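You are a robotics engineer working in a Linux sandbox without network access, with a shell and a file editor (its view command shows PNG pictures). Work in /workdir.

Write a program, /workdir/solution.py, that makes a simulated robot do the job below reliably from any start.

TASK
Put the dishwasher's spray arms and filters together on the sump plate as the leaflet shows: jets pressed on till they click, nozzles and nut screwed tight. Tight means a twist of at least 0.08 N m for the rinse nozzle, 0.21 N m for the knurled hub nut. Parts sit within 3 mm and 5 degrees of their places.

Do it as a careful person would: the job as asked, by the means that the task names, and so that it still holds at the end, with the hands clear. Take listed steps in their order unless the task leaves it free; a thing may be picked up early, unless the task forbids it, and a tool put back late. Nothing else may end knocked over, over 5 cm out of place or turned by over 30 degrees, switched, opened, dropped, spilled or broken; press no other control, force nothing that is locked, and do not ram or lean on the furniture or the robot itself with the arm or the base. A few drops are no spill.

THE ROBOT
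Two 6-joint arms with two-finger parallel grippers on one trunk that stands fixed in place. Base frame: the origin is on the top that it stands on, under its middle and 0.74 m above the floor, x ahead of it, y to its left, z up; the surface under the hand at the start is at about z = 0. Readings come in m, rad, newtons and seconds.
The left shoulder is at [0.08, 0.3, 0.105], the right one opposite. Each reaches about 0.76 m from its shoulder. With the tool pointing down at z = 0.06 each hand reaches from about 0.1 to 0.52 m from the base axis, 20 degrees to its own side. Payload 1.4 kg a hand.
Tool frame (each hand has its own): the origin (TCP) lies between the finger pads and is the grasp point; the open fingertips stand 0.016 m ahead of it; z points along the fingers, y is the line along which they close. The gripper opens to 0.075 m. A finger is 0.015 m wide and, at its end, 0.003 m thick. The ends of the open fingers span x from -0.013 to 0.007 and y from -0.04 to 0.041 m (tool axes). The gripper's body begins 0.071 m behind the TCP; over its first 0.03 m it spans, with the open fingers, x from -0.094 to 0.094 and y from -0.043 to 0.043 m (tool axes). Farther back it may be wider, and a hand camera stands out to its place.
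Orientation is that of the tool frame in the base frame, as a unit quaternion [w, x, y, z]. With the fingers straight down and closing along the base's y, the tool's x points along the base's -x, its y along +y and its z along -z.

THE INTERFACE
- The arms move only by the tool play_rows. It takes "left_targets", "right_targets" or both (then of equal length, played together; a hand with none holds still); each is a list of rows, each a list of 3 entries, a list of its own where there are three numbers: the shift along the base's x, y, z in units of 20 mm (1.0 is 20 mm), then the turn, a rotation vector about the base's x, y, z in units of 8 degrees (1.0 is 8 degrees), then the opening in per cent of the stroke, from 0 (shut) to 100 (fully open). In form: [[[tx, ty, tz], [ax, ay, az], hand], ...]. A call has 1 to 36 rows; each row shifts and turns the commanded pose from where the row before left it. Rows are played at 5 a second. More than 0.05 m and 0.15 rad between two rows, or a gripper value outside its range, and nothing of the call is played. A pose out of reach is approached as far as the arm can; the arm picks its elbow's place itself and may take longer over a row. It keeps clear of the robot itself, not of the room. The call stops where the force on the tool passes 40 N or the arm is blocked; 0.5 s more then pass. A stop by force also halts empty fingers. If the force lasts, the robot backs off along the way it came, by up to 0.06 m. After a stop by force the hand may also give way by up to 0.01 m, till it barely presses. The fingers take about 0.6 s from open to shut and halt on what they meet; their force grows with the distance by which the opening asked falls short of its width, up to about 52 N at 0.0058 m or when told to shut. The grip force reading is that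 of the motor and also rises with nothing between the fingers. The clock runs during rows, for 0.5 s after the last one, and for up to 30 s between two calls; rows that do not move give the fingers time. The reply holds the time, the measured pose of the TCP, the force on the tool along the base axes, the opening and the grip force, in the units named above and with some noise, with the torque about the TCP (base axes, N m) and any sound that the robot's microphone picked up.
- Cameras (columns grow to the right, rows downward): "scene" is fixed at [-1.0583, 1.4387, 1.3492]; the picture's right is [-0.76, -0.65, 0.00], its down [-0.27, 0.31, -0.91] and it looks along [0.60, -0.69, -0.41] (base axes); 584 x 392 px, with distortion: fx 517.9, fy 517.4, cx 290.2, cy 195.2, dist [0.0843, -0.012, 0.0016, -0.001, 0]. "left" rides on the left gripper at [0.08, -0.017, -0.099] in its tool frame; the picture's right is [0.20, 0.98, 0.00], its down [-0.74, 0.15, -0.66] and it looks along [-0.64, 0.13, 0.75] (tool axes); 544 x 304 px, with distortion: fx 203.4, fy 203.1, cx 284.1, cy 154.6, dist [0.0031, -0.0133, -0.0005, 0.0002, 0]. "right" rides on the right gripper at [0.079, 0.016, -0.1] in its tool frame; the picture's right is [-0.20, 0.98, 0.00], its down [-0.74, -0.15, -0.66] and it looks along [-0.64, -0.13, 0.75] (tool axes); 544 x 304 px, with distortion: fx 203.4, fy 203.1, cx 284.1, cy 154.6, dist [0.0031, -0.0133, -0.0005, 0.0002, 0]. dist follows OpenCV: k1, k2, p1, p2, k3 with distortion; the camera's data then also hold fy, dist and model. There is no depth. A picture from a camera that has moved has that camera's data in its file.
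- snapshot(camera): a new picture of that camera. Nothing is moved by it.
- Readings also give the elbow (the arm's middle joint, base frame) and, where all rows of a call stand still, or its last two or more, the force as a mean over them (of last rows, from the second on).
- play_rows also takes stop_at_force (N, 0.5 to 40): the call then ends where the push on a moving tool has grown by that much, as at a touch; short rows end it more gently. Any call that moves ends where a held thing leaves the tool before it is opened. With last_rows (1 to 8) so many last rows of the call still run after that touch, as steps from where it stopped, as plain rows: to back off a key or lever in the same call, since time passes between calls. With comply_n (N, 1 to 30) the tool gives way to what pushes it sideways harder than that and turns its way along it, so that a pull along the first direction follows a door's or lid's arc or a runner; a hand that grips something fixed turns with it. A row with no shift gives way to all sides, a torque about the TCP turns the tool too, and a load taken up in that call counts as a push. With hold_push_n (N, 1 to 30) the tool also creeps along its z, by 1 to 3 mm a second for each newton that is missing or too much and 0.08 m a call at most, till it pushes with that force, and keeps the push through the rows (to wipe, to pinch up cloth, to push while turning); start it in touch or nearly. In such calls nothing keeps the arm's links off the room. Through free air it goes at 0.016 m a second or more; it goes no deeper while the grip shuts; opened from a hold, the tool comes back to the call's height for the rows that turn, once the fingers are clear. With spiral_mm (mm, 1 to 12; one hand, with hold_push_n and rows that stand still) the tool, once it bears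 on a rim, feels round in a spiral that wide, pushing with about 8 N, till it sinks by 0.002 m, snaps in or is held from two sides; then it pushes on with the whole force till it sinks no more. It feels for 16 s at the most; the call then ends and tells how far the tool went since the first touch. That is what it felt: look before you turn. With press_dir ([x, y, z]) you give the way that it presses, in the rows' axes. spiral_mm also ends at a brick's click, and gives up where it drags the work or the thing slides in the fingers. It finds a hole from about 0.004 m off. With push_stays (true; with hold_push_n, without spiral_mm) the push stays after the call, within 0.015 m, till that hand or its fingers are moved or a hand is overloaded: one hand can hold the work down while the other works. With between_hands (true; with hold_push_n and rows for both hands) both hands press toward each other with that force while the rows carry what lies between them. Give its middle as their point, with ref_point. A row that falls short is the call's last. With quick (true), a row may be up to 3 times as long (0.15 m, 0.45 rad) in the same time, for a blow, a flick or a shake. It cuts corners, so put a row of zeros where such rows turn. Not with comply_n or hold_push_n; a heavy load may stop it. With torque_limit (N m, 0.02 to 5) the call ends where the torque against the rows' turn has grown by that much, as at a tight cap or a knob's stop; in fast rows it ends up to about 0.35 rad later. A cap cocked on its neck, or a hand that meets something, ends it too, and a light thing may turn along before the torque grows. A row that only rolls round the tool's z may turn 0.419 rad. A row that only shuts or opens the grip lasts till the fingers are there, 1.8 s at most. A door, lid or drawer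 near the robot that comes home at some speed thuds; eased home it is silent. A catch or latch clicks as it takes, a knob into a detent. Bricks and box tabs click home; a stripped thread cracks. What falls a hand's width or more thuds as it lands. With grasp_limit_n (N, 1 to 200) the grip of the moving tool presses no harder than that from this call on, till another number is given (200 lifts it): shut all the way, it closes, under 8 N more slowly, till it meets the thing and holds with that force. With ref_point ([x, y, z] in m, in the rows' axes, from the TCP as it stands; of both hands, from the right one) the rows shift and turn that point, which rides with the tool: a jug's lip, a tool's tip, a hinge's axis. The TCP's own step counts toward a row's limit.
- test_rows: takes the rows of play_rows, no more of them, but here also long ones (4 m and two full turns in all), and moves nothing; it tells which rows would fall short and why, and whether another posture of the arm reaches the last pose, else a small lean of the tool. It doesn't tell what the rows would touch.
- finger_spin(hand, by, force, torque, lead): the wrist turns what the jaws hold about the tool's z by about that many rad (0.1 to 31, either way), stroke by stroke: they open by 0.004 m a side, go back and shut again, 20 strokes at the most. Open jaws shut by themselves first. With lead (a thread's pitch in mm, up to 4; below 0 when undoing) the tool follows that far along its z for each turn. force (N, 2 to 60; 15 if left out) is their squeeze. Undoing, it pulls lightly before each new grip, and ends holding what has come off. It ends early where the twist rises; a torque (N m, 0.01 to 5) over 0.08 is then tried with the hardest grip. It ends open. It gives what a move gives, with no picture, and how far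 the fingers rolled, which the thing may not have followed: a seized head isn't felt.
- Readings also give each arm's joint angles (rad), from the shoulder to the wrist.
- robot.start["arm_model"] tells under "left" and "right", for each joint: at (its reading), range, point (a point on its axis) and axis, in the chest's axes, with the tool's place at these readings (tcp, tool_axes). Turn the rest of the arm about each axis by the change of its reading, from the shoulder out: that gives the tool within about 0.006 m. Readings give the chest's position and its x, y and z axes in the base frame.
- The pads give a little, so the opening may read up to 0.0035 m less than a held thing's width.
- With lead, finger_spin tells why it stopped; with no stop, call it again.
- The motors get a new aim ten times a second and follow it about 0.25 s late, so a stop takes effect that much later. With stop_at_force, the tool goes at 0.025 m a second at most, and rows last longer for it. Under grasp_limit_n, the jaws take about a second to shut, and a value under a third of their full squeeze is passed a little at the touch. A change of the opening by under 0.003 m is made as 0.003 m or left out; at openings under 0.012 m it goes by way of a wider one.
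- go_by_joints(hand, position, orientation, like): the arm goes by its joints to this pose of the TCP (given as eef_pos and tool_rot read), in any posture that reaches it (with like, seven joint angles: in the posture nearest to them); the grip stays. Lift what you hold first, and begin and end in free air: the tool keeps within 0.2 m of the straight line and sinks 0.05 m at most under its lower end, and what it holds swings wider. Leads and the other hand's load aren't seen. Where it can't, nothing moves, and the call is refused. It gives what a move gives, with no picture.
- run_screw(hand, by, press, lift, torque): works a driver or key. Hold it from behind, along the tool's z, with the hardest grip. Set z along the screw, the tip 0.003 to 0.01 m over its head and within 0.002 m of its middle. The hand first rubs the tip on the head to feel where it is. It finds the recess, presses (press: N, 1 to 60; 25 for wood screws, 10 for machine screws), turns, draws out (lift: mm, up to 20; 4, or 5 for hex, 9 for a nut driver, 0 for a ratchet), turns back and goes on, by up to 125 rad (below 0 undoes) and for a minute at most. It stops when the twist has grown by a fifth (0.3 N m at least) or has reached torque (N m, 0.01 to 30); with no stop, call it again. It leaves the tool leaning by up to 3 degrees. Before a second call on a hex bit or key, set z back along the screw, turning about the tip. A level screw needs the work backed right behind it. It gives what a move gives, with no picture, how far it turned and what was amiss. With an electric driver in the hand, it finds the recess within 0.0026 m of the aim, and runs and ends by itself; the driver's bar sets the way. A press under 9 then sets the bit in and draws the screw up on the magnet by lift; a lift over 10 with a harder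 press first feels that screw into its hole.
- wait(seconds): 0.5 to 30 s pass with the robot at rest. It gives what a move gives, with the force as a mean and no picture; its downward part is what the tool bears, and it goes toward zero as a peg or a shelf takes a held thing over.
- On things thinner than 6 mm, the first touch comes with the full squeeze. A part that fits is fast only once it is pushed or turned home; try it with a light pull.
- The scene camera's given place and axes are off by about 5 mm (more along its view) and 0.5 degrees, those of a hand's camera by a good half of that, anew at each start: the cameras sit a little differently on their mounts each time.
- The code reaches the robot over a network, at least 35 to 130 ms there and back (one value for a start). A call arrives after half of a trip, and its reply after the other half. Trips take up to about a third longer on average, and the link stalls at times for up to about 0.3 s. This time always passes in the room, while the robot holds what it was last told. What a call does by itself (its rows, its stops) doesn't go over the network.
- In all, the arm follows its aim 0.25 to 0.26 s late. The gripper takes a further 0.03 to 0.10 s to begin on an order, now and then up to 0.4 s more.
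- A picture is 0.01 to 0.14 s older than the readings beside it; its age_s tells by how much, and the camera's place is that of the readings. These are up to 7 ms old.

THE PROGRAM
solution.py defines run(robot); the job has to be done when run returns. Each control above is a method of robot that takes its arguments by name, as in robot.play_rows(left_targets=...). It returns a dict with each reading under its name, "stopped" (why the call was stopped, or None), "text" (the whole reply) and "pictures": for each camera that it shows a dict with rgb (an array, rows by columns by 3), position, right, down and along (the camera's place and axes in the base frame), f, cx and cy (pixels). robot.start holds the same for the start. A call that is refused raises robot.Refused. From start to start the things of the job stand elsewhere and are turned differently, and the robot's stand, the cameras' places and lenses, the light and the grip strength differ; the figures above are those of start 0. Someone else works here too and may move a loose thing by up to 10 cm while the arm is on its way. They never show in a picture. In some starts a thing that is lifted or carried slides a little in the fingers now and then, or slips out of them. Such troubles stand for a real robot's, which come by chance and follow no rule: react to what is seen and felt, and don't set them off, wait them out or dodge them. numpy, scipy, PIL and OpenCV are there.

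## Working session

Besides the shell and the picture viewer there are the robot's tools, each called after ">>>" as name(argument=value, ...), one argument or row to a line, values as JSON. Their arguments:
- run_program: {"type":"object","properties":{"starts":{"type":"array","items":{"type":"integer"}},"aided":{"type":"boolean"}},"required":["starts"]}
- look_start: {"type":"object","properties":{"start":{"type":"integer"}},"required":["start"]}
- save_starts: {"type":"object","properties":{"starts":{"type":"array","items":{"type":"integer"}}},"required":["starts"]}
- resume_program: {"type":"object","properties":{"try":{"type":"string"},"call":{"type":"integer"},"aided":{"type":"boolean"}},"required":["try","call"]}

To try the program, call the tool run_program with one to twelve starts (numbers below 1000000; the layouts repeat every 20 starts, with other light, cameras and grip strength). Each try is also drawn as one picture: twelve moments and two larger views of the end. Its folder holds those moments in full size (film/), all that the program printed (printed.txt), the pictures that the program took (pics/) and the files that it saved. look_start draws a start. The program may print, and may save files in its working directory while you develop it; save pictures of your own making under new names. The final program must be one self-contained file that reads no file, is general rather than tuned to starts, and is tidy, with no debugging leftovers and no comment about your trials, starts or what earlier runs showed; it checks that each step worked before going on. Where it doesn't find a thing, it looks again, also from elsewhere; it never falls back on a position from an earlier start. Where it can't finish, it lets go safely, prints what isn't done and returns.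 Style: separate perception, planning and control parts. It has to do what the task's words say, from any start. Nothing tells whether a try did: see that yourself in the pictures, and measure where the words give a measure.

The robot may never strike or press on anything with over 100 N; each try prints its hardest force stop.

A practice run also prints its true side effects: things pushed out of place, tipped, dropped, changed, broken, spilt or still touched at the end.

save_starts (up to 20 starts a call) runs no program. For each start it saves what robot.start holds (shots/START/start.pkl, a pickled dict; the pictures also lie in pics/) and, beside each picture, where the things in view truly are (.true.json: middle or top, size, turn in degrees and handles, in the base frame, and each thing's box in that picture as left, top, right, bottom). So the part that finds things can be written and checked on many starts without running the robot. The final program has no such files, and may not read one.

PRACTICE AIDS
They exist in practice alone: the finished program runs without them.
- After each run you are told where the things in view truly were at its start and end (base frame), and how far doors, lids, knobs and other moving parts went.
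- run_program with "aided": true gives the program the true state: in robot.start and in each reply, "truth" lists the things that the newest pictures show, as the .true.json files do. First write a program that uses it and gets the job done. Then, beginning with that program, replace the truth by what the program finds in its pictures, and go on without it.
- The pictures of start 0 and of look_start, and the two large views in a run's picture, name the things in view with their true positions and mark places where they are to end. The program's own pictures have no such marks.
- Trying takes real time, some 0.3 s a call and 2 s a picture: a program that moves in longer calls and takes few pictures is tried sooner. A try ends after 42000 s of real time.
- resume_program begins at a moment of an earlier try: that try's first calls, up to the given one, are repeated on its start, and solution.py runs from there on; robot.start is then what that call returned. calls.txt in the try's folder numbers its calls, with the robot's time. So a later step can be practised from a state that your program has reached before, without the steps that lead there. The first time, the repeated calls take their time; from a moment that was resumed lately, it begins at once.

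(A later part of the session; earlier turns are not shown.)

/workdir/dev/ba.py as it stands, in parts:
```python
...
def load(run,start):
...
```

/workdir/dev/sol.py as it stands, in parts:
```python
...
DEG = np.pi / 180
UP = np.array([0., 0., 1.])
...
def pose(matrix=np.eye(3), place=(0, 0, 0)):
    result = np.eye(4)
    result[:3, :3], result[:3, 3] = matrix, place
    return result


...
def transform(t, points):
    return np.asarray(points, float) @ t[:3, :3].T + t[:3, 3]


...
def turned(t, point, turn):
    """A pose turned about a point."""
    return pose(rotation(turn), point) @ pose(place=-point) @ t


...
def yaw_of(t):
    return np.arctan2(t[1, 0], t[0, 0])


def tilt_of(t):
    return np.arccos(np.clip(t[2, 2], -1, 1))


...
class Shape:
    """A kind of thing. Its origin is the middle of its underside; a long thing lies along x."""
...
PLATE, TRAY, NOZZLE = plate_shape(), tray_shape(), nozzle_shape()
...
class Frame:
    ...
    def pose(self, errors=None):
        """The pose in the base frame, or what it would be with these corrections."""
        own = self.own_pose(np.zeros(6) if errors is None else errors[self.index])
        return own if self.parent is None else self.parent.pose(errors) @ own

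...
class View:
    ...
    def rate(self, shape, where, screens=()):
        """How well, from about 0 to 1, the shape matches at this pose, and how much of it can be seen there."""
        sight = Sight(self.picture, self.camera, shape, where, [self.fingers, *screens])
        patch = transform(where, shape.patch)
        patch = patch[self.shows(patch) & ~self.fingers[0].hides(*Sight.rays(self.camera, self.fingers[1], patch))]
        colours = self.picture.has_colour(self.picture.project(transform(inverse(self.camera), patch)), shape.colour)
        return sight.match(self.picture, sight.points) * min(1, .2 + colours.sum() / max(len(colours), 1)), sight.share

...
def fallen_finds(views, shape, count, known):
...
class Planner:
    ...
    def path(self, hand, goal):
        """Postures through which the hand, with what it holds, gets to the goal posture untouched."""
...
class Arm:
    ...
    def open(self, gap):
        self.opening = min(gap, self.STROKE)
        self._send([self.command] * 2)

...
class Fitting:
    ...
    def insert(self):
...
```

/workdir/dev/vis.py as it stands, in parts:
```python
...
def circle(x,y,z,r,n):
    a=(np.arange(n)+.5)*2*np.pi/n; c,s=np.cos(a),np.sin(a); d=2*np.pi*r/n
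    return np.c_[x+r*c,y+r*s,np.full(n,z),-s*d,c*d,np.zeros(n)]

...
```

```bash
cd /workdir && cat src/10_geometry.py src/15_kinematics.py src/30_picture.py; cat tmp/ed1.py; cat build.py
```

```text
"""Assembles a dishwasher's spray arms and filters on the sump plate.

Perception  fits the outlines of the known parts to the hand cameras' pictures and so keeps one
            estimate of where every part, and each hand, truly is.
Planning    chooses hands, grasps and paths that can be reached and touch nothing.
Control     moves the soft arms precisely in spite of their friction.
The job     follows the leaflet's steps and checks each one before it goes on.

Lengths are in millimetres and angles in radians, except at the robot's own interface.
"""
import re
from itertools import islice, product

import cv2
import numpy as np
from scipy.optimize import linear_sum_assignment
from scipy.spatial import ConvexHull
from scipy.spatial.transform import Rotation

DEG = np.pi / 180
UP = np.array([0., 0., 1.])


class Trouble(Exception):
    """A step did not go as it should."""


# ======================================================================== geometry

def rotation(vector):
    return cv2.Rodrigues(np.asarray(vector, float))[0]


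def rotation_vector(matrix):
    return Rotation.from_matrix(matrix).as_rotvec()


def pose(matrix=np.eye(3), place=(0, 0, 0)):
    result = np.eye(4)
    result[:3, :3], result[:3, 3] = matrix, place
    return result


def upright(x=0., y=0., z=0., yaw=0.):
    return pose(rotation([0, 0, yaw]), (x, y, z))


def inverse(t):
    return pose(t[:3, :3].T, -t[:3, :3].T @ t[:3, 3])


def transform(t, points):
    return np.asarray(points, float) @ t[:3, :3].T + t[:3, 3]


def twist(vector):
    """The pose given by a shift and a rotation vector."""
    return pose(rotation(vector[3:]), vector[:3])


def untwist(t):
    return np.r_[t[:3, 3], rotation_vector(t[:3, :3])]


def moved(t, shift, turn):
    """A pose shifted along, and turned about, the axes of the frame that it is given in."""
    return pose(rotation(turn) @ t[:3, :3], t[:3, 3] + shift)


def difference(t, start):
    """The shift and the turn that move the start to t."""
    return t[:3, 3] - start[:3, 3], rotation_vector(t[:3, :3] @ start[:3, :3].T)


def turned(t, point, turn):
    """A pose turned about a point."""
    return pose(rotation(turn), point) @ pose(place=-point) @ t


def adjoint(t):
    """Carries a small twist from the frame t into the frame that t is given in."""
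    result = np.zeros((6, 6))
    result[:3, :3] = result[3:, 3:] = t[:3, :3]
    result[:3, 3:] = np.cross(t[:3, 3], t[:3, :3].T).T
    return result


def yaw_of(t):
    return np.arctan2(t[1, 0], t[0, 0])


def tilt_of(t):
    return np.arccos(np.clip(t[2, 2], -1, 1))


def wrap(angle, period=2 * np.pi):
    return (angle + period / 2) % period - period / 2


def length(vector):
    return np.linalg.norm(vector, axis=-1)


class Kinematics:
    """One arm's six joints. Every method takes one posture or pose, or an array of them."""

    def __init__(self, start, side):
        model, chest = start['arm_model'][side], np.array(start['chest position'])
        self.joints = [i for i, axis in enumerate(model['axis']) if any(axis)]
        self.home, self.limits, points, axes = (np.array(model[key])[self.joints]
                                                for key in ('at', 'range', 'point', 'axis'))
        self.limits[2, 0] = 32 * DEG    # with a straighter elbow the arm follows its rows badly
        self.points, self.axes = 1000 * (points + chest), axes / length(axes)[:, None]
        self.base = self.points[0]
        self.home_tool = pose(Rotation.from_matrix(np.transpose(model['tool_axes'])).as_matrix(),
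                              1000 * (model['tcp'] + chest))
        self.screws = np.zeros((6, 4, 4))
        self.screws[:, :3, :3] = np.cross(np.eye(3), self.axes[:, None])
        self.screws[:, :3, 3] = np.cross(self.points, self.axes)

    def links(self, posture):
        """How each link has moved from its home place."""
        turn = (np.asarray(posture) - self.home)[..., None, None]
        moves = np.eye(4) + np.sin(turn) * self.screws + (1 - np.cos(turn)) * (self.screws @ self.screws)
        for i in range(1, 6):
            moves[..., i, :, :] = moves[..., i - 1, :, :] @ moves[..., i, :, :]
        return moves

    def tool(self, posture):
        return self.links(posture)[..., 5, :, :] @ self.home_tool

    def jacobian(self, posture, point):
        """The shift of a point on the tool, and the tool's turn, for each joint's turn."""
        links = self.links(posture)
        axes = (links[..., :3, :3] @ self.axes[..., None])[..., 0]
        points = (links[..., :3, :3] @ self.points[..., None])[..., 0] + links[..., :3, 3]
        shifts = np.cross(axes, np.asarray(point)[..., None, :] - points)
        return np.swapaxes(np.concatenate([shifts, axes], -1), -1, -2)

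    def solve(self, goal, posture=None):
        """The posture that brings the tool to the goal, and whether there is one."""
        if posture is None:
            outward = goal[..., :2, 3] - self.base[:2]
            heading = np.arctan2(outward[..., 1], outward[..., 0])
            posture = np.broadcast_to(self.home, (*heading.shape, 6)).copy()
            posture[..., 0] = self.axes[0, 2] * heading
            posture[..., 5] = self.axes[0, 2] * wrap(heading - np.arctan2(-goal[..., 0, 1], goal[..., 1, 1]))
        for _ in range(25):
            tool = self.tool(posture)
            turn = rotation_vector((goal[..., :3, :3] @ np.swapaxes(tool[..., :3, :3], -1, -2)).reshape(-1, 3, 3))
            miss = np.concatenate([(goal - tool)[..., :3, 3] / 200, turn.reshape(*tool.shape[:-2], 3)], -1)
            if np.abs(miss).max() < 1e-5:
                break
            jacobian = self.jacobian(posture, tool[..., :3, 3]) / np.array([200, 200, 200, 1, 1, 1])[:, None]
            transposed = np.swapaxes(jacobian, -1, -2)
            step = np.linalg.solve(transposed @ jacobian + 1e-4 * np.eye(6), transposed @ miss[..., None])[..., 0]
            posture = posture + step / np.maximum(1, length(step) / .5)[..., None]
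        return posture, np.abs(miss).max(-1) < 1e-3

    def margin(self, posture):
        return np.minimum(posture - self.limits[:, 0], self.limits[:, 1] - posture).min(-1)

    def read(self, reply, side):
        """The posture that best agrees with both the joint angles and the tool's pose in a reply."""
        posture = np.array(reply[side + '_joint angles'])[self.joints]
        tool = self.tool(posture)
        turn = Rotation.from_quat(np.roll(reply[side + '_tool_rot'], -1)).as_matrix() @ tool[:3, :3].T
        noise = np.array([.2, .2, .2, 8e-4, 8e-4, 8e-4])
        miss = np.r_[1000 * np.array(reply[side + '_eef_pos']) - tool[:3, 3], rotation_vector(turn)] / noise
        rows = self.jacobian(posture, tool[:3, 3]) / noise[:, None]
        return posture + np.linalg.solve(rows.T @ rows + np.eye(6) / 6e-4 ** 2, rows.T @ miss)


# ======================================================================== perception: one picture

class Picture:
    """A hand camera's picture: its lens, its edges and its colours."""

    DIRECTIONS = 12
    BLURS = (1., 2.2, 5.)

    def __init__(self, data):
        self.rgb = data['rgb']
        self.size = np.array(self.rgb.shape[1::-1])
        self.focus, self.centre = np.float32([data['f'], data['fy']]), np.float32([data['cx'], data['cy']])
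        self.distortion = [float(term) for term in data['dist']]
        axes = np.array([data['right'], data['down'], data['along']]).T
        self.read_pose = pose(Rotation.from_matrix(axes).as_matrix(), 1000 * np.array(data['position']))
        self.smooth = cv2.GaussianBlur(self.rgb.astype(np.float32), (0, 0), .5)
        self.ridge, self.angle = self._thin_edges()
        self.maps = {}

    def project(self, points):
        """The pixels of points in the camera's frame."""
        depth = np.maximum(points[..., 2], 1.)
        x, y = points[..., 0] / depth, points[..., 1] / depth
        k1, k2, p1, p2, k3 = self.distortion
        r = np.minimum(x * x + y * y, 3.)
        gain = 1 + r * (k1 + r * (k2 + r * k3)) + 2 * p1 * y + 2 * p2 * x
        return np.stack([x * gain + p2 * r, y * gain + p1 * r], -1) * self.focus + self.centre

    def contains(self, pixels, border=4):
        return np.all((pixels > border) & (pixels < self.size - 1 - border), axis=-1)

    def _indices(self, pixels):
        columns, rows = np.moveaxis((pixels + .5).astype(np.int32), -1, 0)
        return rows.clip(0, self.size[1] - 1), columns.clip(0, self.size[0] - 1)

    def _thin_edges(self):
        """The strength, from 0 to 1, of the edge at each pixel, and the direction of its normal."""
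        image = cv2.GaussianBlur(np.sqrt(self.rgb + np.float32(8)), (0, 0), .8)
        dx, dy = cv2.Sobel(image, -1, 1, 0), cv2.Sobel(image, -1, 0, 1)
        xx, yy, xy = (dx * dx).sum(2), (dy * dy).sum(2), (dx * dy).sum(2)
        strength, angle = np.sqrt(np.hypot(xx - yy, 2 * xy)), np.arctan2(2 * xy, xx - yy) / 2
        rows, columns = np.indices(strength.shape, np.float32)
        beside = [cv2.remap(strength, columns + k * np.cos(angle), rows + k * np.sin(angle), cv2.INTER_LINEAR)
                  for k in (1, -1)]
        grain = np.percentile(strength, 30)
        return (strength >= np.maximum(*beside)) * ((strength - 2.5 * grain) / (2 + 2 * grain)).clip(0, 1), angle

    def _support_maps(self, blur):
        """For each direction, how near to an edge with that normal each pixel is, in per cent."""
        for k in range(self.DIRECTIONS):
            edges = (self.ridge * np.cos(self.angle - k * np.pi / self.DIRECTIONS) ** 12).astype(np.float32)
            near = np.minimum(2.5 * blur ** 1.15 * cv2.GaussianBlur(edges, (0, 0), blur), 1)
            yield np.rint(100 * (near - 2 * cv2.blur(edges, (31, 31)))).astype(np.int8)

    def support(self, pixels, normals, level):
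        """How well, from about 0 to 1, the picture has edges at these pixels; a higher level is more lenient."""
        if level not in self.maps:
            self.maps[level] = np.array(list(self._support_maps(self.BLURS[level])))
        direction = np.rint(np.arctan2(normals[..., 1], normals[..., 0]) * self.DIRECTIONS / np.pi).astype(int)
        return self.maps[level][(direction % self.DIRECTIONS, *self._indices(pixels))] * self.contains(pixels, 1) / 100

    def _colours(self):
        """For each colour, where the picture shows it, once the camera's colour cast is taken out."""
        image = cv2.GaussianBlur(self.smooth, (0, 0), .9) + 4
        pixels = image[::3, ::3].reshape(-1, 3)
        pixels, gains = pixels[(pixels.min(1) > 70) & (pixels.max(1) < 255)], np.ones(3)
        for limit in (.3, .2, .14):
            pale = pixels[np.ptp(pixels * gains, axis=1) < limit * pixels.max(1)]
            gains = pale.mean() / pale.mean(0) if len(pale) > 100 else gains
        red, green, blue = np.moveaxis(image * gains, 2, 0)
        high, low = np.max([red, green, blue], 0), np.min([red, green, blue], 0)
        around = cv2.medianBlur(high.clip(0, 255).astype(np.uint8), 71)
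        grey = high - low < .22 * high + 6
        return dict(golden=(blue < .55 * green) & (green < red), blue=(blue > 1.5 * red) & (blue > 1.15 * green),
                    green=(green > 1.25 * red) & (green > 1.1 * blue), grey=grey, white=grey & (high > .75 * around),
                    dark=(high - low < .3 * high + 8) & (high < .75 * around))

    def has_colour(self, pixels, colour):
        if colour not in self.maps:
            self.maps.update(self._colours())
        return self.maps[colour][self._indices(pixels)]

    def nearest_edges(self, pixels, normals, reach):
        """The offset along each normal of the best edge within reach, to a fraction of a pixel, and its strength."""
        offsets = np.arange(-np.ceil(2 * reach) - 2, np.ceil(2 * reach) + 3) / 2
        along, colours = normals[:, ::-1] * [1, -1], 0
        for shift in (-.8, 0, .8):
            grid = (pixels + shift * along)[:, None] + offsets[:, None] * normals[:, None]
            colours += cv2.remap(self.smooth, grid.astype(np.float32), None, cv2.INTER_CUBIC,
                                 borderMode=cv2.BORDER_REPLICATE) / 3
        slope = np.sqrt(((colours[:, 2:] - colours[:, :-2]) ** 2).mean(2))
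        before, peak, after = slope[:, :-2], slope[:, 1:-1], slope[:, 2:]
        places = offsets[2:-2] + .25 * (before - after) / np.minimum(before - 2 * peak + after, -1e-6)
        peak = peak * ((peak >= before) & (peak > after))
        best = np.arange(len(pixels)), np.argmax(peak * np.exp(-.5 * (places / (.6 * reach)) ** 2), axis=1)
        return places[best] * (peak[best] > 0), peak[best]
import re
def sub(f,a,b,n=1):
    p='/workdir/src/'+f; s=open(p).read()
    assert s.count(a)>=1,(f,a)
    assert n==0 or s.count(a)==n,(f,a,s.count(a))
    open(p,'w').write(s.replace(a,b))
def between(f,a,b,new):
    p='/workdir/src/'+f; s=open(p).read(); i=s.index(a); j=s.index(b,i) if b else len(s)
    open(p,'w').write(s[:i]+new+s[j:])
import glob,sys
src=''.join(open(f).read() for f in sorted(glob.glob('/workdir/src/[0-9]*.py')))
open('/workdir/dev/sol.py','w').write(src)
if 'final' in sys.argv: open('/workdir/solution.py','w').write(src)
```

```bash
cd /workdir/tmp && python3 show.py 28 18 1.25 all 572r 575r 578r 580r
```

```text
(no output)
```

View /workdir/tmp/g.png

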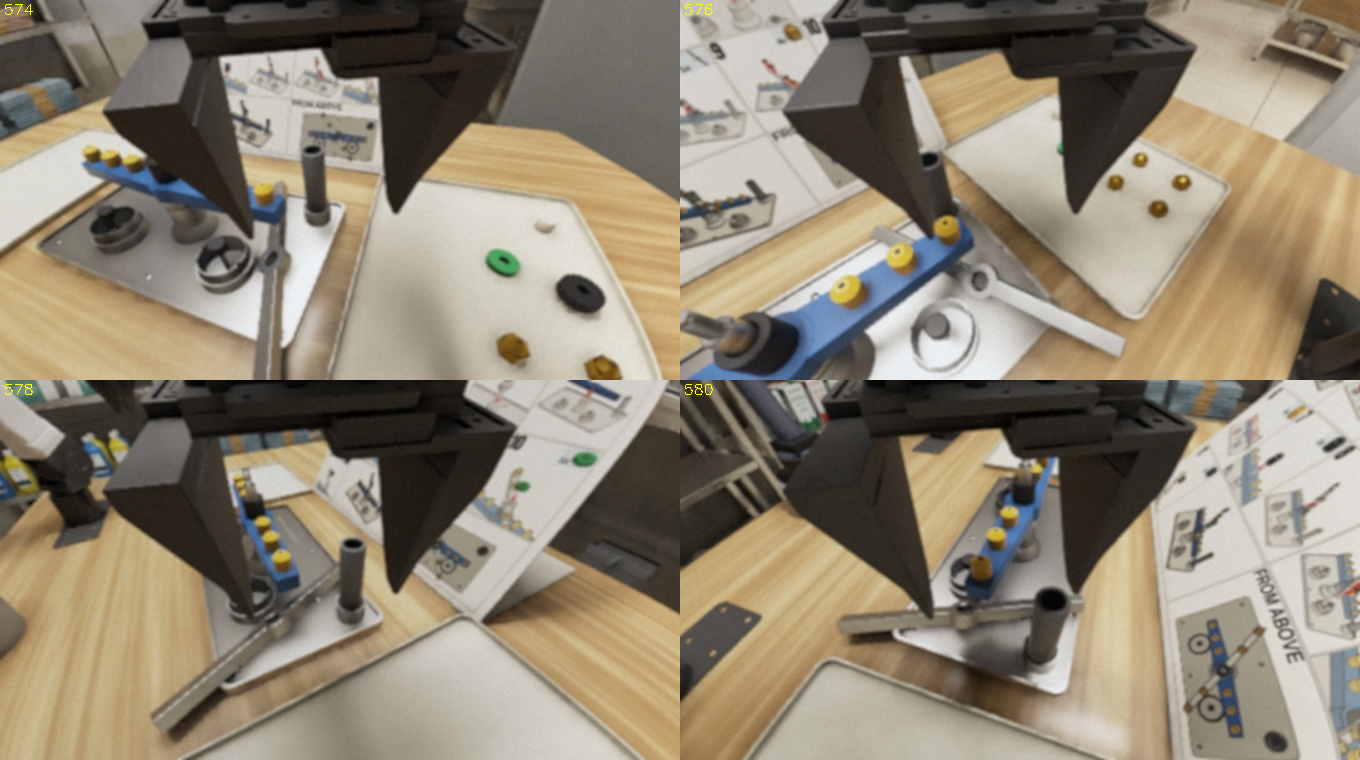

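```bash
cd /workdir/tmp && cat a6.py | head -20; python3 a6.py 28 18 632 642 "rinse arm" | cut -c1-230;  python3 a6.py 28 18 660 668 "rinse arm" | cut -c1-230; python3 - <<'E'
import sys; sys.path.insert(0,'/workdir/dev')
from dbg import *
log=pickle.load(open('/workdir/runs/028_start18/log.pkl','rb'))
print([t for t in log[25][2]['truth'] if t['name']=='rinse arm'])
st=log[0][2]; print(np.degrees(st['arm_model']['left']['range']).round())
E
```

```text
"""a6.py run start a b: joints' margins, gap, force per call"""
import sys; sys.path.insert(0,'/workdir/dev')
from dbg import *
import os
run,s,a,b=map(int,sys.argv[1:5]); d='/workdir/runs/%03d_start%d'%(run,s)
log=pickle.load(open(d+'/log.pkl','rb')); first=int(open(d+'/first.txt').read()) if os.path.exists(d+'/first.txt') else 0
st=pickle.load(open('/workdir/runs/024_start9/log.pkl','rb'))[0][2]; K={h:Kinematics(st,h) for h in ('left','right')}
for i in range(a,b):
    n,k,r=log[i-first]
    if n=='snapshot': print(i,'snap'); continue
    side='left' if 'left_targets' in k else 'right'; q=np.array(r[side+'_joint angles'])[K[side].joints]
    T=K[side].tool(q); tr=[t for t in r.get('truth',[]) if t['name']==(sys.argv+['rinse arm'])[5]]
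    print(i,side[0],len(k[side+'_targets']),'q',np.round(q/DEG).astype(int),'gap %.0f'%(1e3*r[side+'_finger_gap']),'F',np.round(r[side+'_wrist_force']).astype(int),'T%.2f'%r[side+'_torque'][2],np.round(T[:3,3]).astype(int),'h%.0f l%.0f'%(heading_of(T)/DEG,lean_of(T)/DEG),*['y%s t%s'%(t['yaw'],t['tilt']) for t in tr[:1]],' '.join(x[:90] for x in sounds(r) if 'so far' not in x))
if a==0: print(K['right'].limits/DEG)
632 r 2 q [ 36  -2 127  51  90  14] gap 26 F [-1 -1 -1] T0.02 [ 233 -160   35] h22 l4 y24.0 t180 
633 r 2 q [ 36  -2 127  51  90  14] gap 26 F [2 0 0] T0.00 [ 232 -161   36] h22 l4 y24.0 t180 
634 r 3 q [ 36  -2 127  51  90  14] gap 13 F [2 2 1] T0.02 [ 231 -161   35] h22 l4 y24.0 t180 
635 snap
636 r 3 q [ 36  -2 127  51  90  14] gap 13 F [2 1 1] T0.00 [ 231 -161   35] h22 l4 y24.0 t180 
637 r 4 q [ 36  -4 123  58  90  14] gap 13 F [ 0  0 -2] T0.03 [ 227 -164   61] h22 l3 y24.0 t179 
638 r 3 q [ 36  -4 122  58  90  14] gap 13 F [ 0  1 -2] T-0.02 [ 230 -162   63] h22 l4 y24.0 t179 
639 snap
640 r 9 q [ 36  -2 127  51  90  14] gap 13 F [-1  1  4] T0.00 [ 232 -160   35] h22 l4 y24.0 t180 
641 r 2 q [ 36  -2 127  51  90  14] gap 13 F [0 1 0] T-0.03 [ 231 -160   35] h22 l4 y24.0 t180 
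660 r 4 q [ 36  -1 126  41  92  14] gap 26 F [1 1 0] T-0.03 [ 275 -142   37] h22 l14 y24.0 t180 
661 r 3 q [ 36  -1 126  41  92  14] gap 13 F [0 0 3] T0.01 [ 275 -142   37] h22 l14 y24.0 t180 
662 snap
663 r 3 q [ 36  -1 126  41  92  14] gap 13 F [1 0 2] T0.02 [ 275 -142   37] h22 l14 y24.0 t180 
664 r 4 q [ 36  -3 121  49  92  14] gap 13 F [ 1  1 -3] T0.04 [ 272 -145   62] h22 l13 y24.0 t179 
665 r 3 q [ 36  -3 121  48  92  13] gap 13 F [ 2  2 -1] T0.03 [ 274 -143   64] h22 l14 y24.0 t179 
666 snap
667 r 9 q [ 36  -1 126  42  93  14] gap 13 F [2 1 4] T-0.01 [ 276 -142   37] h22 l14 y24.0 t180 
[{'name': 'rinse arm', 'centre': [0.31, -0.144, 0.019], 'size': [0.236, 0.029, 0.022], 'yaw': 24.0, 'tilt': 154, 'foot_top_z': [0.003, 0.035]}]
[[-148.  173.]
 [ -88.  118.]
 [   0.    0.]
 [   2.  175.]
 [ -88.   88.]
 [   2.  178.]
 [-118.  118.]]
```

```bash
cd /workdir/tmp && python3 - <<'E'
import cv2,json,numpy as np
ims=[]
for n in (0,10,17,5):
    im=cv2.imread(f'/workdir/shots/{n}/pics/000_scene.png'); d=json.load(open(f'/workdir/shots/{n}/pics/000_scene.json'))
    R=np.array([d['right'],d['down'],d['along']]); p=np.array(d['position'])
    im=cv2.resize(im,None,fx=2.5,fy=2.5,interpolation=cv2.INTER_CUBIC)
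    def pr(q):
        c=R@(np.array(q)-p); x,y=c[:2]/c[2]; r=x*x+y*y; g=1+d['dist'][0]*r+d['dist'][1]*r*r
        return (int((x*g*d['f']+d['cx']+.5)*2.5),int((y*g*d['fy']+d['cy']+.5)*2.5))
    P=[pr((x,y,0)) for x,y in ((.11,-.2),(.2,-.2),(.2,.2),(.11,.2))]
    cv2.polylines(im,[np.array(P)],True,(0,0,255),1); cv2.circle(im,pr((0,0,0)),3,(0,255,0),-1)
    c=pr((.2,0,.1)); ims.append(im[max(0,c[1]-250):max(0,c[1]-250)+450,max(0,c[0]-320):max(0,c[0]-320)+640])
ims=[cv2.resize(i,(640,450)) for i in ims]
cv2.imwrite('g.png',np.vstack([np.hstack(ims[:2]),np.hstack(ims[2:])]))
E
```

```text
(no output)
```

View /workdir/tmp/g.png

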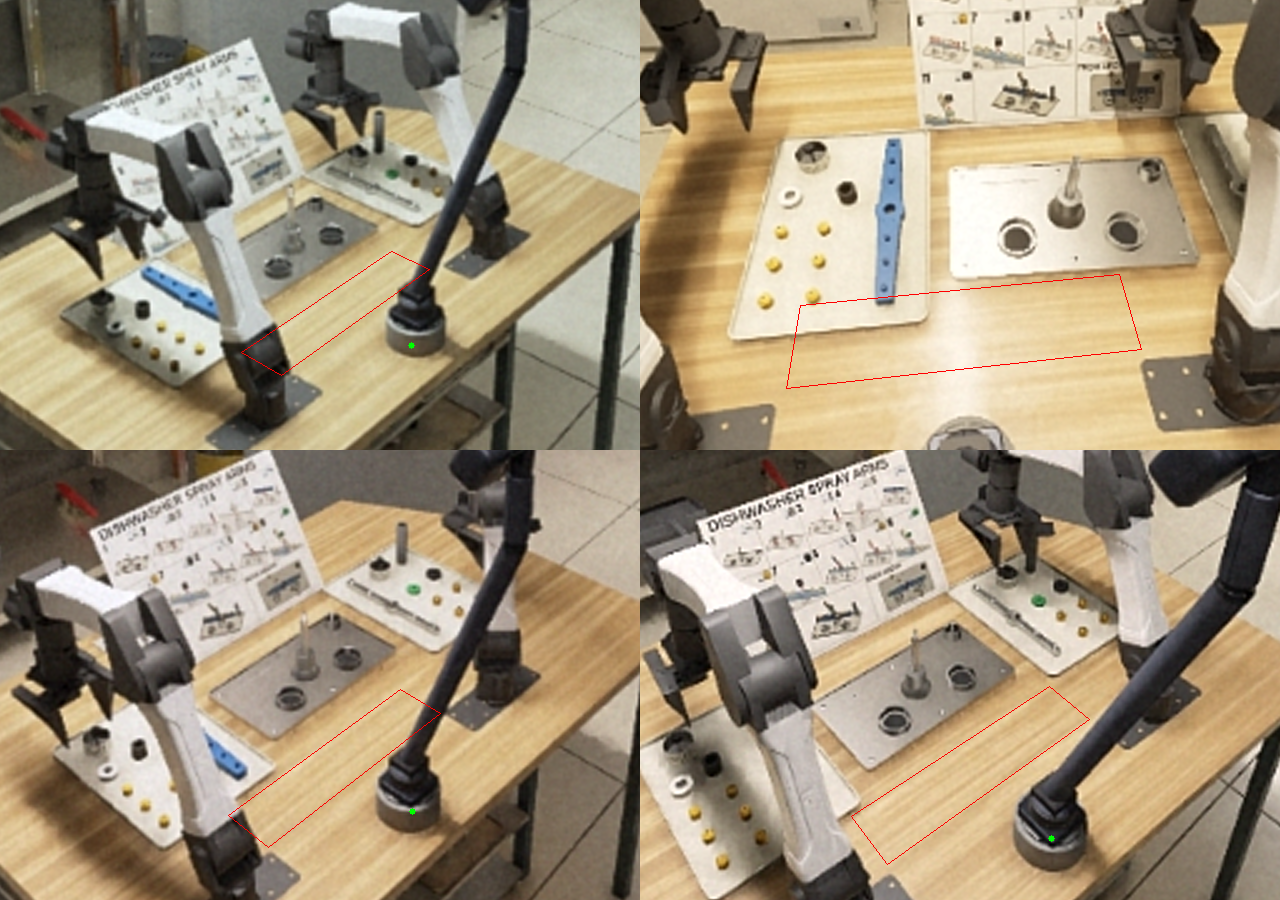

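```bash
cd /workdir/tmp && cat > f1.py <<'E'
import sys; sys.path.insert(0,'/workdir/dev')
from dbg import *
import sol as _sol, glob
def load(f):
    class U(pickle.Unpickler):
        def persistent_load(s,k): return None if k=='rec' else getattr(_sol,k)
    return U(open(f,'rb')).load()
def truth(T,name):
    for tr in T[::-1]:
        for t in tr:
            if t['name']==name: return t
if __name__=='__main__':
  for f in sorted(glob.glob('/workdir/runs/%s/views_*.pkl'%sys.argv[1])):
    sc,views,things,T=load(f); S=things[0].shape; t=truth(T,S.name)
    print(f.split('/')[-1],t['centre'],t['yaw'],t['tilt'])
    known=[(x.shape,x.pose()) for x in sc.things if x.shape is not TRAY]
    studs=Shape('s',S.colour,[s for s in S.solids[1:] if isinstance(s,Round)],S.patch)
    body=Shape('b',S.colour,[s for s in S.solids if s not in studs.solids],S.patch)
    for tilt in (0,90,180):
        t0=time.process_time(); _sol.resting_tilts=lambda s:[tilt*DEG]
        fs=sorted(fallen_finds(views,S,1,known),key=lambda f:-f.rating)[:2]
        for x in fs:
            out=[]
            for roll in (0,90,180,270):
                w=x.pose@turned(np.eye(4),body.height/2*UP,[roll*DEG,0,0])
                m=[v.rate(studs,w,known+[(body,w)]) for v in views]; b=[v.rate(body,w,known) for v in views]
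                out.append('%d: b%.2f s%.2f/%.1f'%(tilt_of(w)/DEG,sum(a*c for a,c in b)/sum(c for a,c in b),sum(a*c for a,c in m)/(sum(c for a,c in m)+1e-9),sum(c for a,c in m)))
            print('  ',tilt,'%.2f'%x.rating,transform(x.pose,S.height/2*UP).round(),'yaw %.0f'%(yaw_of(x.pose)/DEG),' | '.join(out),'%.0fs'%(time.process_time()-t0))
E
python3 f1.py 028_start18
```

```text
views_580.pkl [0.31, -0.144, 0.019] 24.0 154
   0 0.24 [ 310. -138.   25.] yaw 24 19: b0.36 s0.01/3.0 | 70: b0.32 s0.02/3.2 | 160: b0.36 s0.06/1.2 | 109: b0.34 s0.07/1.6 6s
   0 0.24 [ 310. -138.   25.] yaw 24 20: b0.35 s-0.00/3.1 | 69: b0.31 s0.02/3.2 | 159: b0.35 s0.06/1.2 | 110: b0.33 s0.08/1.5 6s
   90 0.26 [ 306. -137.   20.] yaw -156 109: b0.35 s0.08/1.5 | 160: b0.35 s0.07/1.2 | 70: b0.35 s0.02/3.2 | 19: b0.34 s0.00/3.1 9s
   90 0.25 [ 302. -140.   20.] yaw -156 109: b0.34 s0.09/1.7 | 160: b0.32 s0.05/1.1 | 70: b0.32 s0.01/3.1 | 19: b0.30 s-0.00/3.0 9s
   180 0.27 [ 311. -140.   18.] yaw 24 160: b0.35 s0.06/1.2 | 109: b0.32 s0.04/1.6 | 19: b0.34 s-0.01/3.0 | 70: b0.31 s0.01/3.2 9s
   180 0.27 [ 310. -140.   18.] yaw 24 160: b0.33 s0.06/1.3 | 109: b0.30 s0.04/1.6 | 19: b0.32 s-0.01/3.0 | 70: b0.31 s0.01/3.2 9s
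views_624.pkl [0.309, -0.14, 0.019] 24.0 180
   0 0.26 [ 309. -139.   26.] yaw 24 1: b0.34 s0.00/2.9 | 91: b0.30 s0.01/2.8 | 178: b0.33 s0.12/0.1 | 88: b0.30 s-0.02/2.7 7s
   0 0.26 [ 310. -139.   26.] yaw 24 2: b0.35 s-0.00/2.9 | 92: b0.30 s0.00/2.8 | 177: b0.34 s0.12/0.1 | 87: b0.29 s-0.03/2.7 7s
   90 0.22 [ 307. -135.   22.] yaw -156 89: b0.28 s-0.03/2.6 | 179: b0.32 s0.14/0.1 | 90: b0.30 s0.00/2.8 | 0: b0.32 s0.00/2.9 9s
   90 0.22 [ 307. -135.   22.] yaw -156 88: b0.29 s-0.02/2.6 | 178: b0.31 s0.14/0.1 | 91: b0.29 s0.01/2.8 | 1: b0.32 s0.00/2.9 9s
   180 0.29 [ 309. -139.   19.] yaw -156 178: b0.34 s0.12/0.1 | 91: b0.30 s0.01/2.8 | 1: b0.34 s-0.00/2.9 | 88: b0.30 s-0.03/2.7 9s
   180 0.28 [ 309. -139.   18.] yaw 24 179: b0.33 s0.12/0.1 | 89: b0.29 s-0.03/2.7 | 0: b0.34 s0.00/2.9 | 90: b0.30 s0.01/2.8 9s
views_652.pkl [0.309, -0.14, 0.019] 24.0 180
   0 0.25 [ 311. -138.   26.] yaw 24 1: b0.36 s-0.00/3.0 | 91: b0.30 s0.03/2.9 | 178: b0.35 s0.00/0.0 | 88: b0.31 s-0.01/2.5 6s
   0 0.25 [ 310. -138.   26.] yaw 24 2: b0.35 s-0.00/3.0 | 92: b0.31 s0.03/2.9 | 177: b0.33 s0.00/0.0 | 87: b0.29 s-0.01/2.5 6s
   90 0.22 [ 308. -135.   22.] yaw -156 88: b0.29 s-0.01/2.5 | 178: b0.32 s0.00/0.0 | 91: b0.30 s0.03/2.9 | 1: b0.32 s-0.00/3.0 9s
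   90 0.22 [ 308. -135.   23.] yaw -156 87: b0.29 s-0.01/2.6 | 177: b0.33 s0.00/0.0 | 92: b0.31 s0.02/2.9 | 2: b0.34 s-0.00/3.0 9s
   180 0.28 [ 310. -138.   18.] yaw -156 178: b0.34 s0.00/0.0 | 91: b0.31 s0.03/2.9 | 1: b0.35 s-0.00/3.0 | 88: b0.29 s-0.01/2.5 9s
   180 0.28 [ 310. -138.   18.] yaw -156 177: b0.34 s0.00/0.0 | 92: b0.31 s0.02/2.9 | 2: b0.36 s-0.00/3.1 | 87: b0.30 s-0.00/2.5 9s
views_679.pkl [0.309, -0.137, 0.019] 24.0 154
   0 0.26 [ 309. -132.   25.] yaw 24 17: b0.39 s0.03/2.8 | 72: b0.37 s0.02/2.9 | 162: b0.39 s0.11/0.8 | 107: b0.37 s0.00/1.8 6s
   0 0.26 [ 310. -131.   25.] yaw 24 17: b0.38 s0.03/2.8 | 72: b0.35 s0.01/2.9 | 162: b0.38 s0.08/0.6 | 107: b0.34 s-0.01/1.8 6s
   90 0.25 [ 305. -131.   20.] yaw -156 111: b0.37 s0.05/1.5 | 158: b0.32 s0.05/1.3 | 68: b0.36 s0.02/3.0 | 21: b0.31 s0.00/2.4 9s
   90 0.25 [ 309. -130.   20.] yaw -156 111: b0.38 s0.04/1.6 | 158: b0.38 s0.07/1.2 | 68: b0.36 s0.01/3.0 | 21: b0.38 s0.03/2.8 9s
   180 0.29 [ 311. -133.   17.] yaw 24 162: b0.39 s0.12/0.8 | 107: b0.36 s-0.01/1.8 | 17: b0.38 s0.04/2.8 | 72: b0.35 s0.01/2.9 9s
   180 0.29 [ 311. -134.   18.] yaw 24 162: b0.39 s0.11/0.9 | 107: b0.36 s0.00/1.8 | 17: b0.38 s0.03/2.8 | 72: b0.37 s0.01/2.9 9s
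views_708.pkl [0.309, -0.136, 0.019] 24.0 180
   0 0.25 [ 310. -133.   26.] yaw 24 3: b0.37 s0.00/2.8 | 93: b0.31 s0.04/2.9 | 176: b0.35 s0.00/0.0 | 86: b0.32 s-0.01/2.3 7s
   0 0.25 [ 310. -133.   26.] yaw 24 3: b0.37 s-0.00/2.8 | 93: b0.32 s0.04/2.9 | 176: b0.36 s0.00/0.0 | 86: b0.32 s-0.01/2.4 7s
   90 0.22 [ 308. -130.   22.] yaw -156 87: b0.32 s-0.02/2.3 | 177: b0.34 s0.00/0.0 | 92: b0.31 s0.04/2.9 | 2: b0.36 s0.00/2.8 10s
   90 0.21 [ 308. -130.   22.] yaw -156 89: b0.32 s-0.02/2.2 | 179: b0.33 s0.22/0.1 | 90: b0.31 s0.04/3.0 | 0: b0.34 s0.00/2.8 10s
   180 0.27 [ 310. -133.   19.] yaw 24 176: b0.35 s0.00/0.0 | 86: b0.31 s-0.01/2.4 | 3: b0.36 s0.00/2.8 | 93: b0.31 s0.05/2.9 10s
   180 0.27 [ 310. -133.   19.] yaw -156 176: b0.35 s0.00/0.0 | 93: b0.31 s0.04/2.9 | 3: b0.36 s0.00/2.8 | 86: b0.31 s-0.01/2.4 10s
views_733.pkl [0.308, -0.137, 0.019] 24.0 180
   0 0.25 [ 310. -134.   26.] yaw 24 1: b0.36 s-0.00/3.0 | 91: b0.32 s0.03/3.1 | 178: b0.35 s0.00/0.0 | 88: b0.31 s-0.02/2.2 7s
   0 0.25 [ 310. -134.   26.] yaw 24 2: b0.35 s-0.00/3.0 | 92: b0.31 s0.03/3.1 | 177: b0.33 s0.00/0.0 | 87: b0.30 s-0.02/2.2 7s
   90 0.22 [ 310. -130.   22.] yaw -156 89: b0.30 s-0.03/2.2 | 179: b0.33 s0.13/0.1 | 90: b0.30 s0.04/3.0 | 0: b0.34 s-0.00/3.1 10s
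   90 0.22 [ 310. -138.   22.] yaw 24 91: b0.30 s0.02/3.0 | 178: b0.30 s0.00/0.0 | 88: b0.29 s-0.02/2.1 | 1: b0.31 s0.00/2.8 10s
   180 0.27 [ 310. -134.   19.] yaw 24 178: b0.34 s0.00/0.0 | 88: b0.30 s-0.02/2.2 | 1: b0.35 s0.00/2.9 | 91: b0.30 s0.03/3.1 10s
   180 0.27 [ 309. -134.   19.] yaw 24 175: b0.34 s0.00/0.0 | 85: b0.30 s-0.02/2.2 | 4: b0.35 s-0.01/2.9 | 94: b0.31 s0.03/3.1 10s
```

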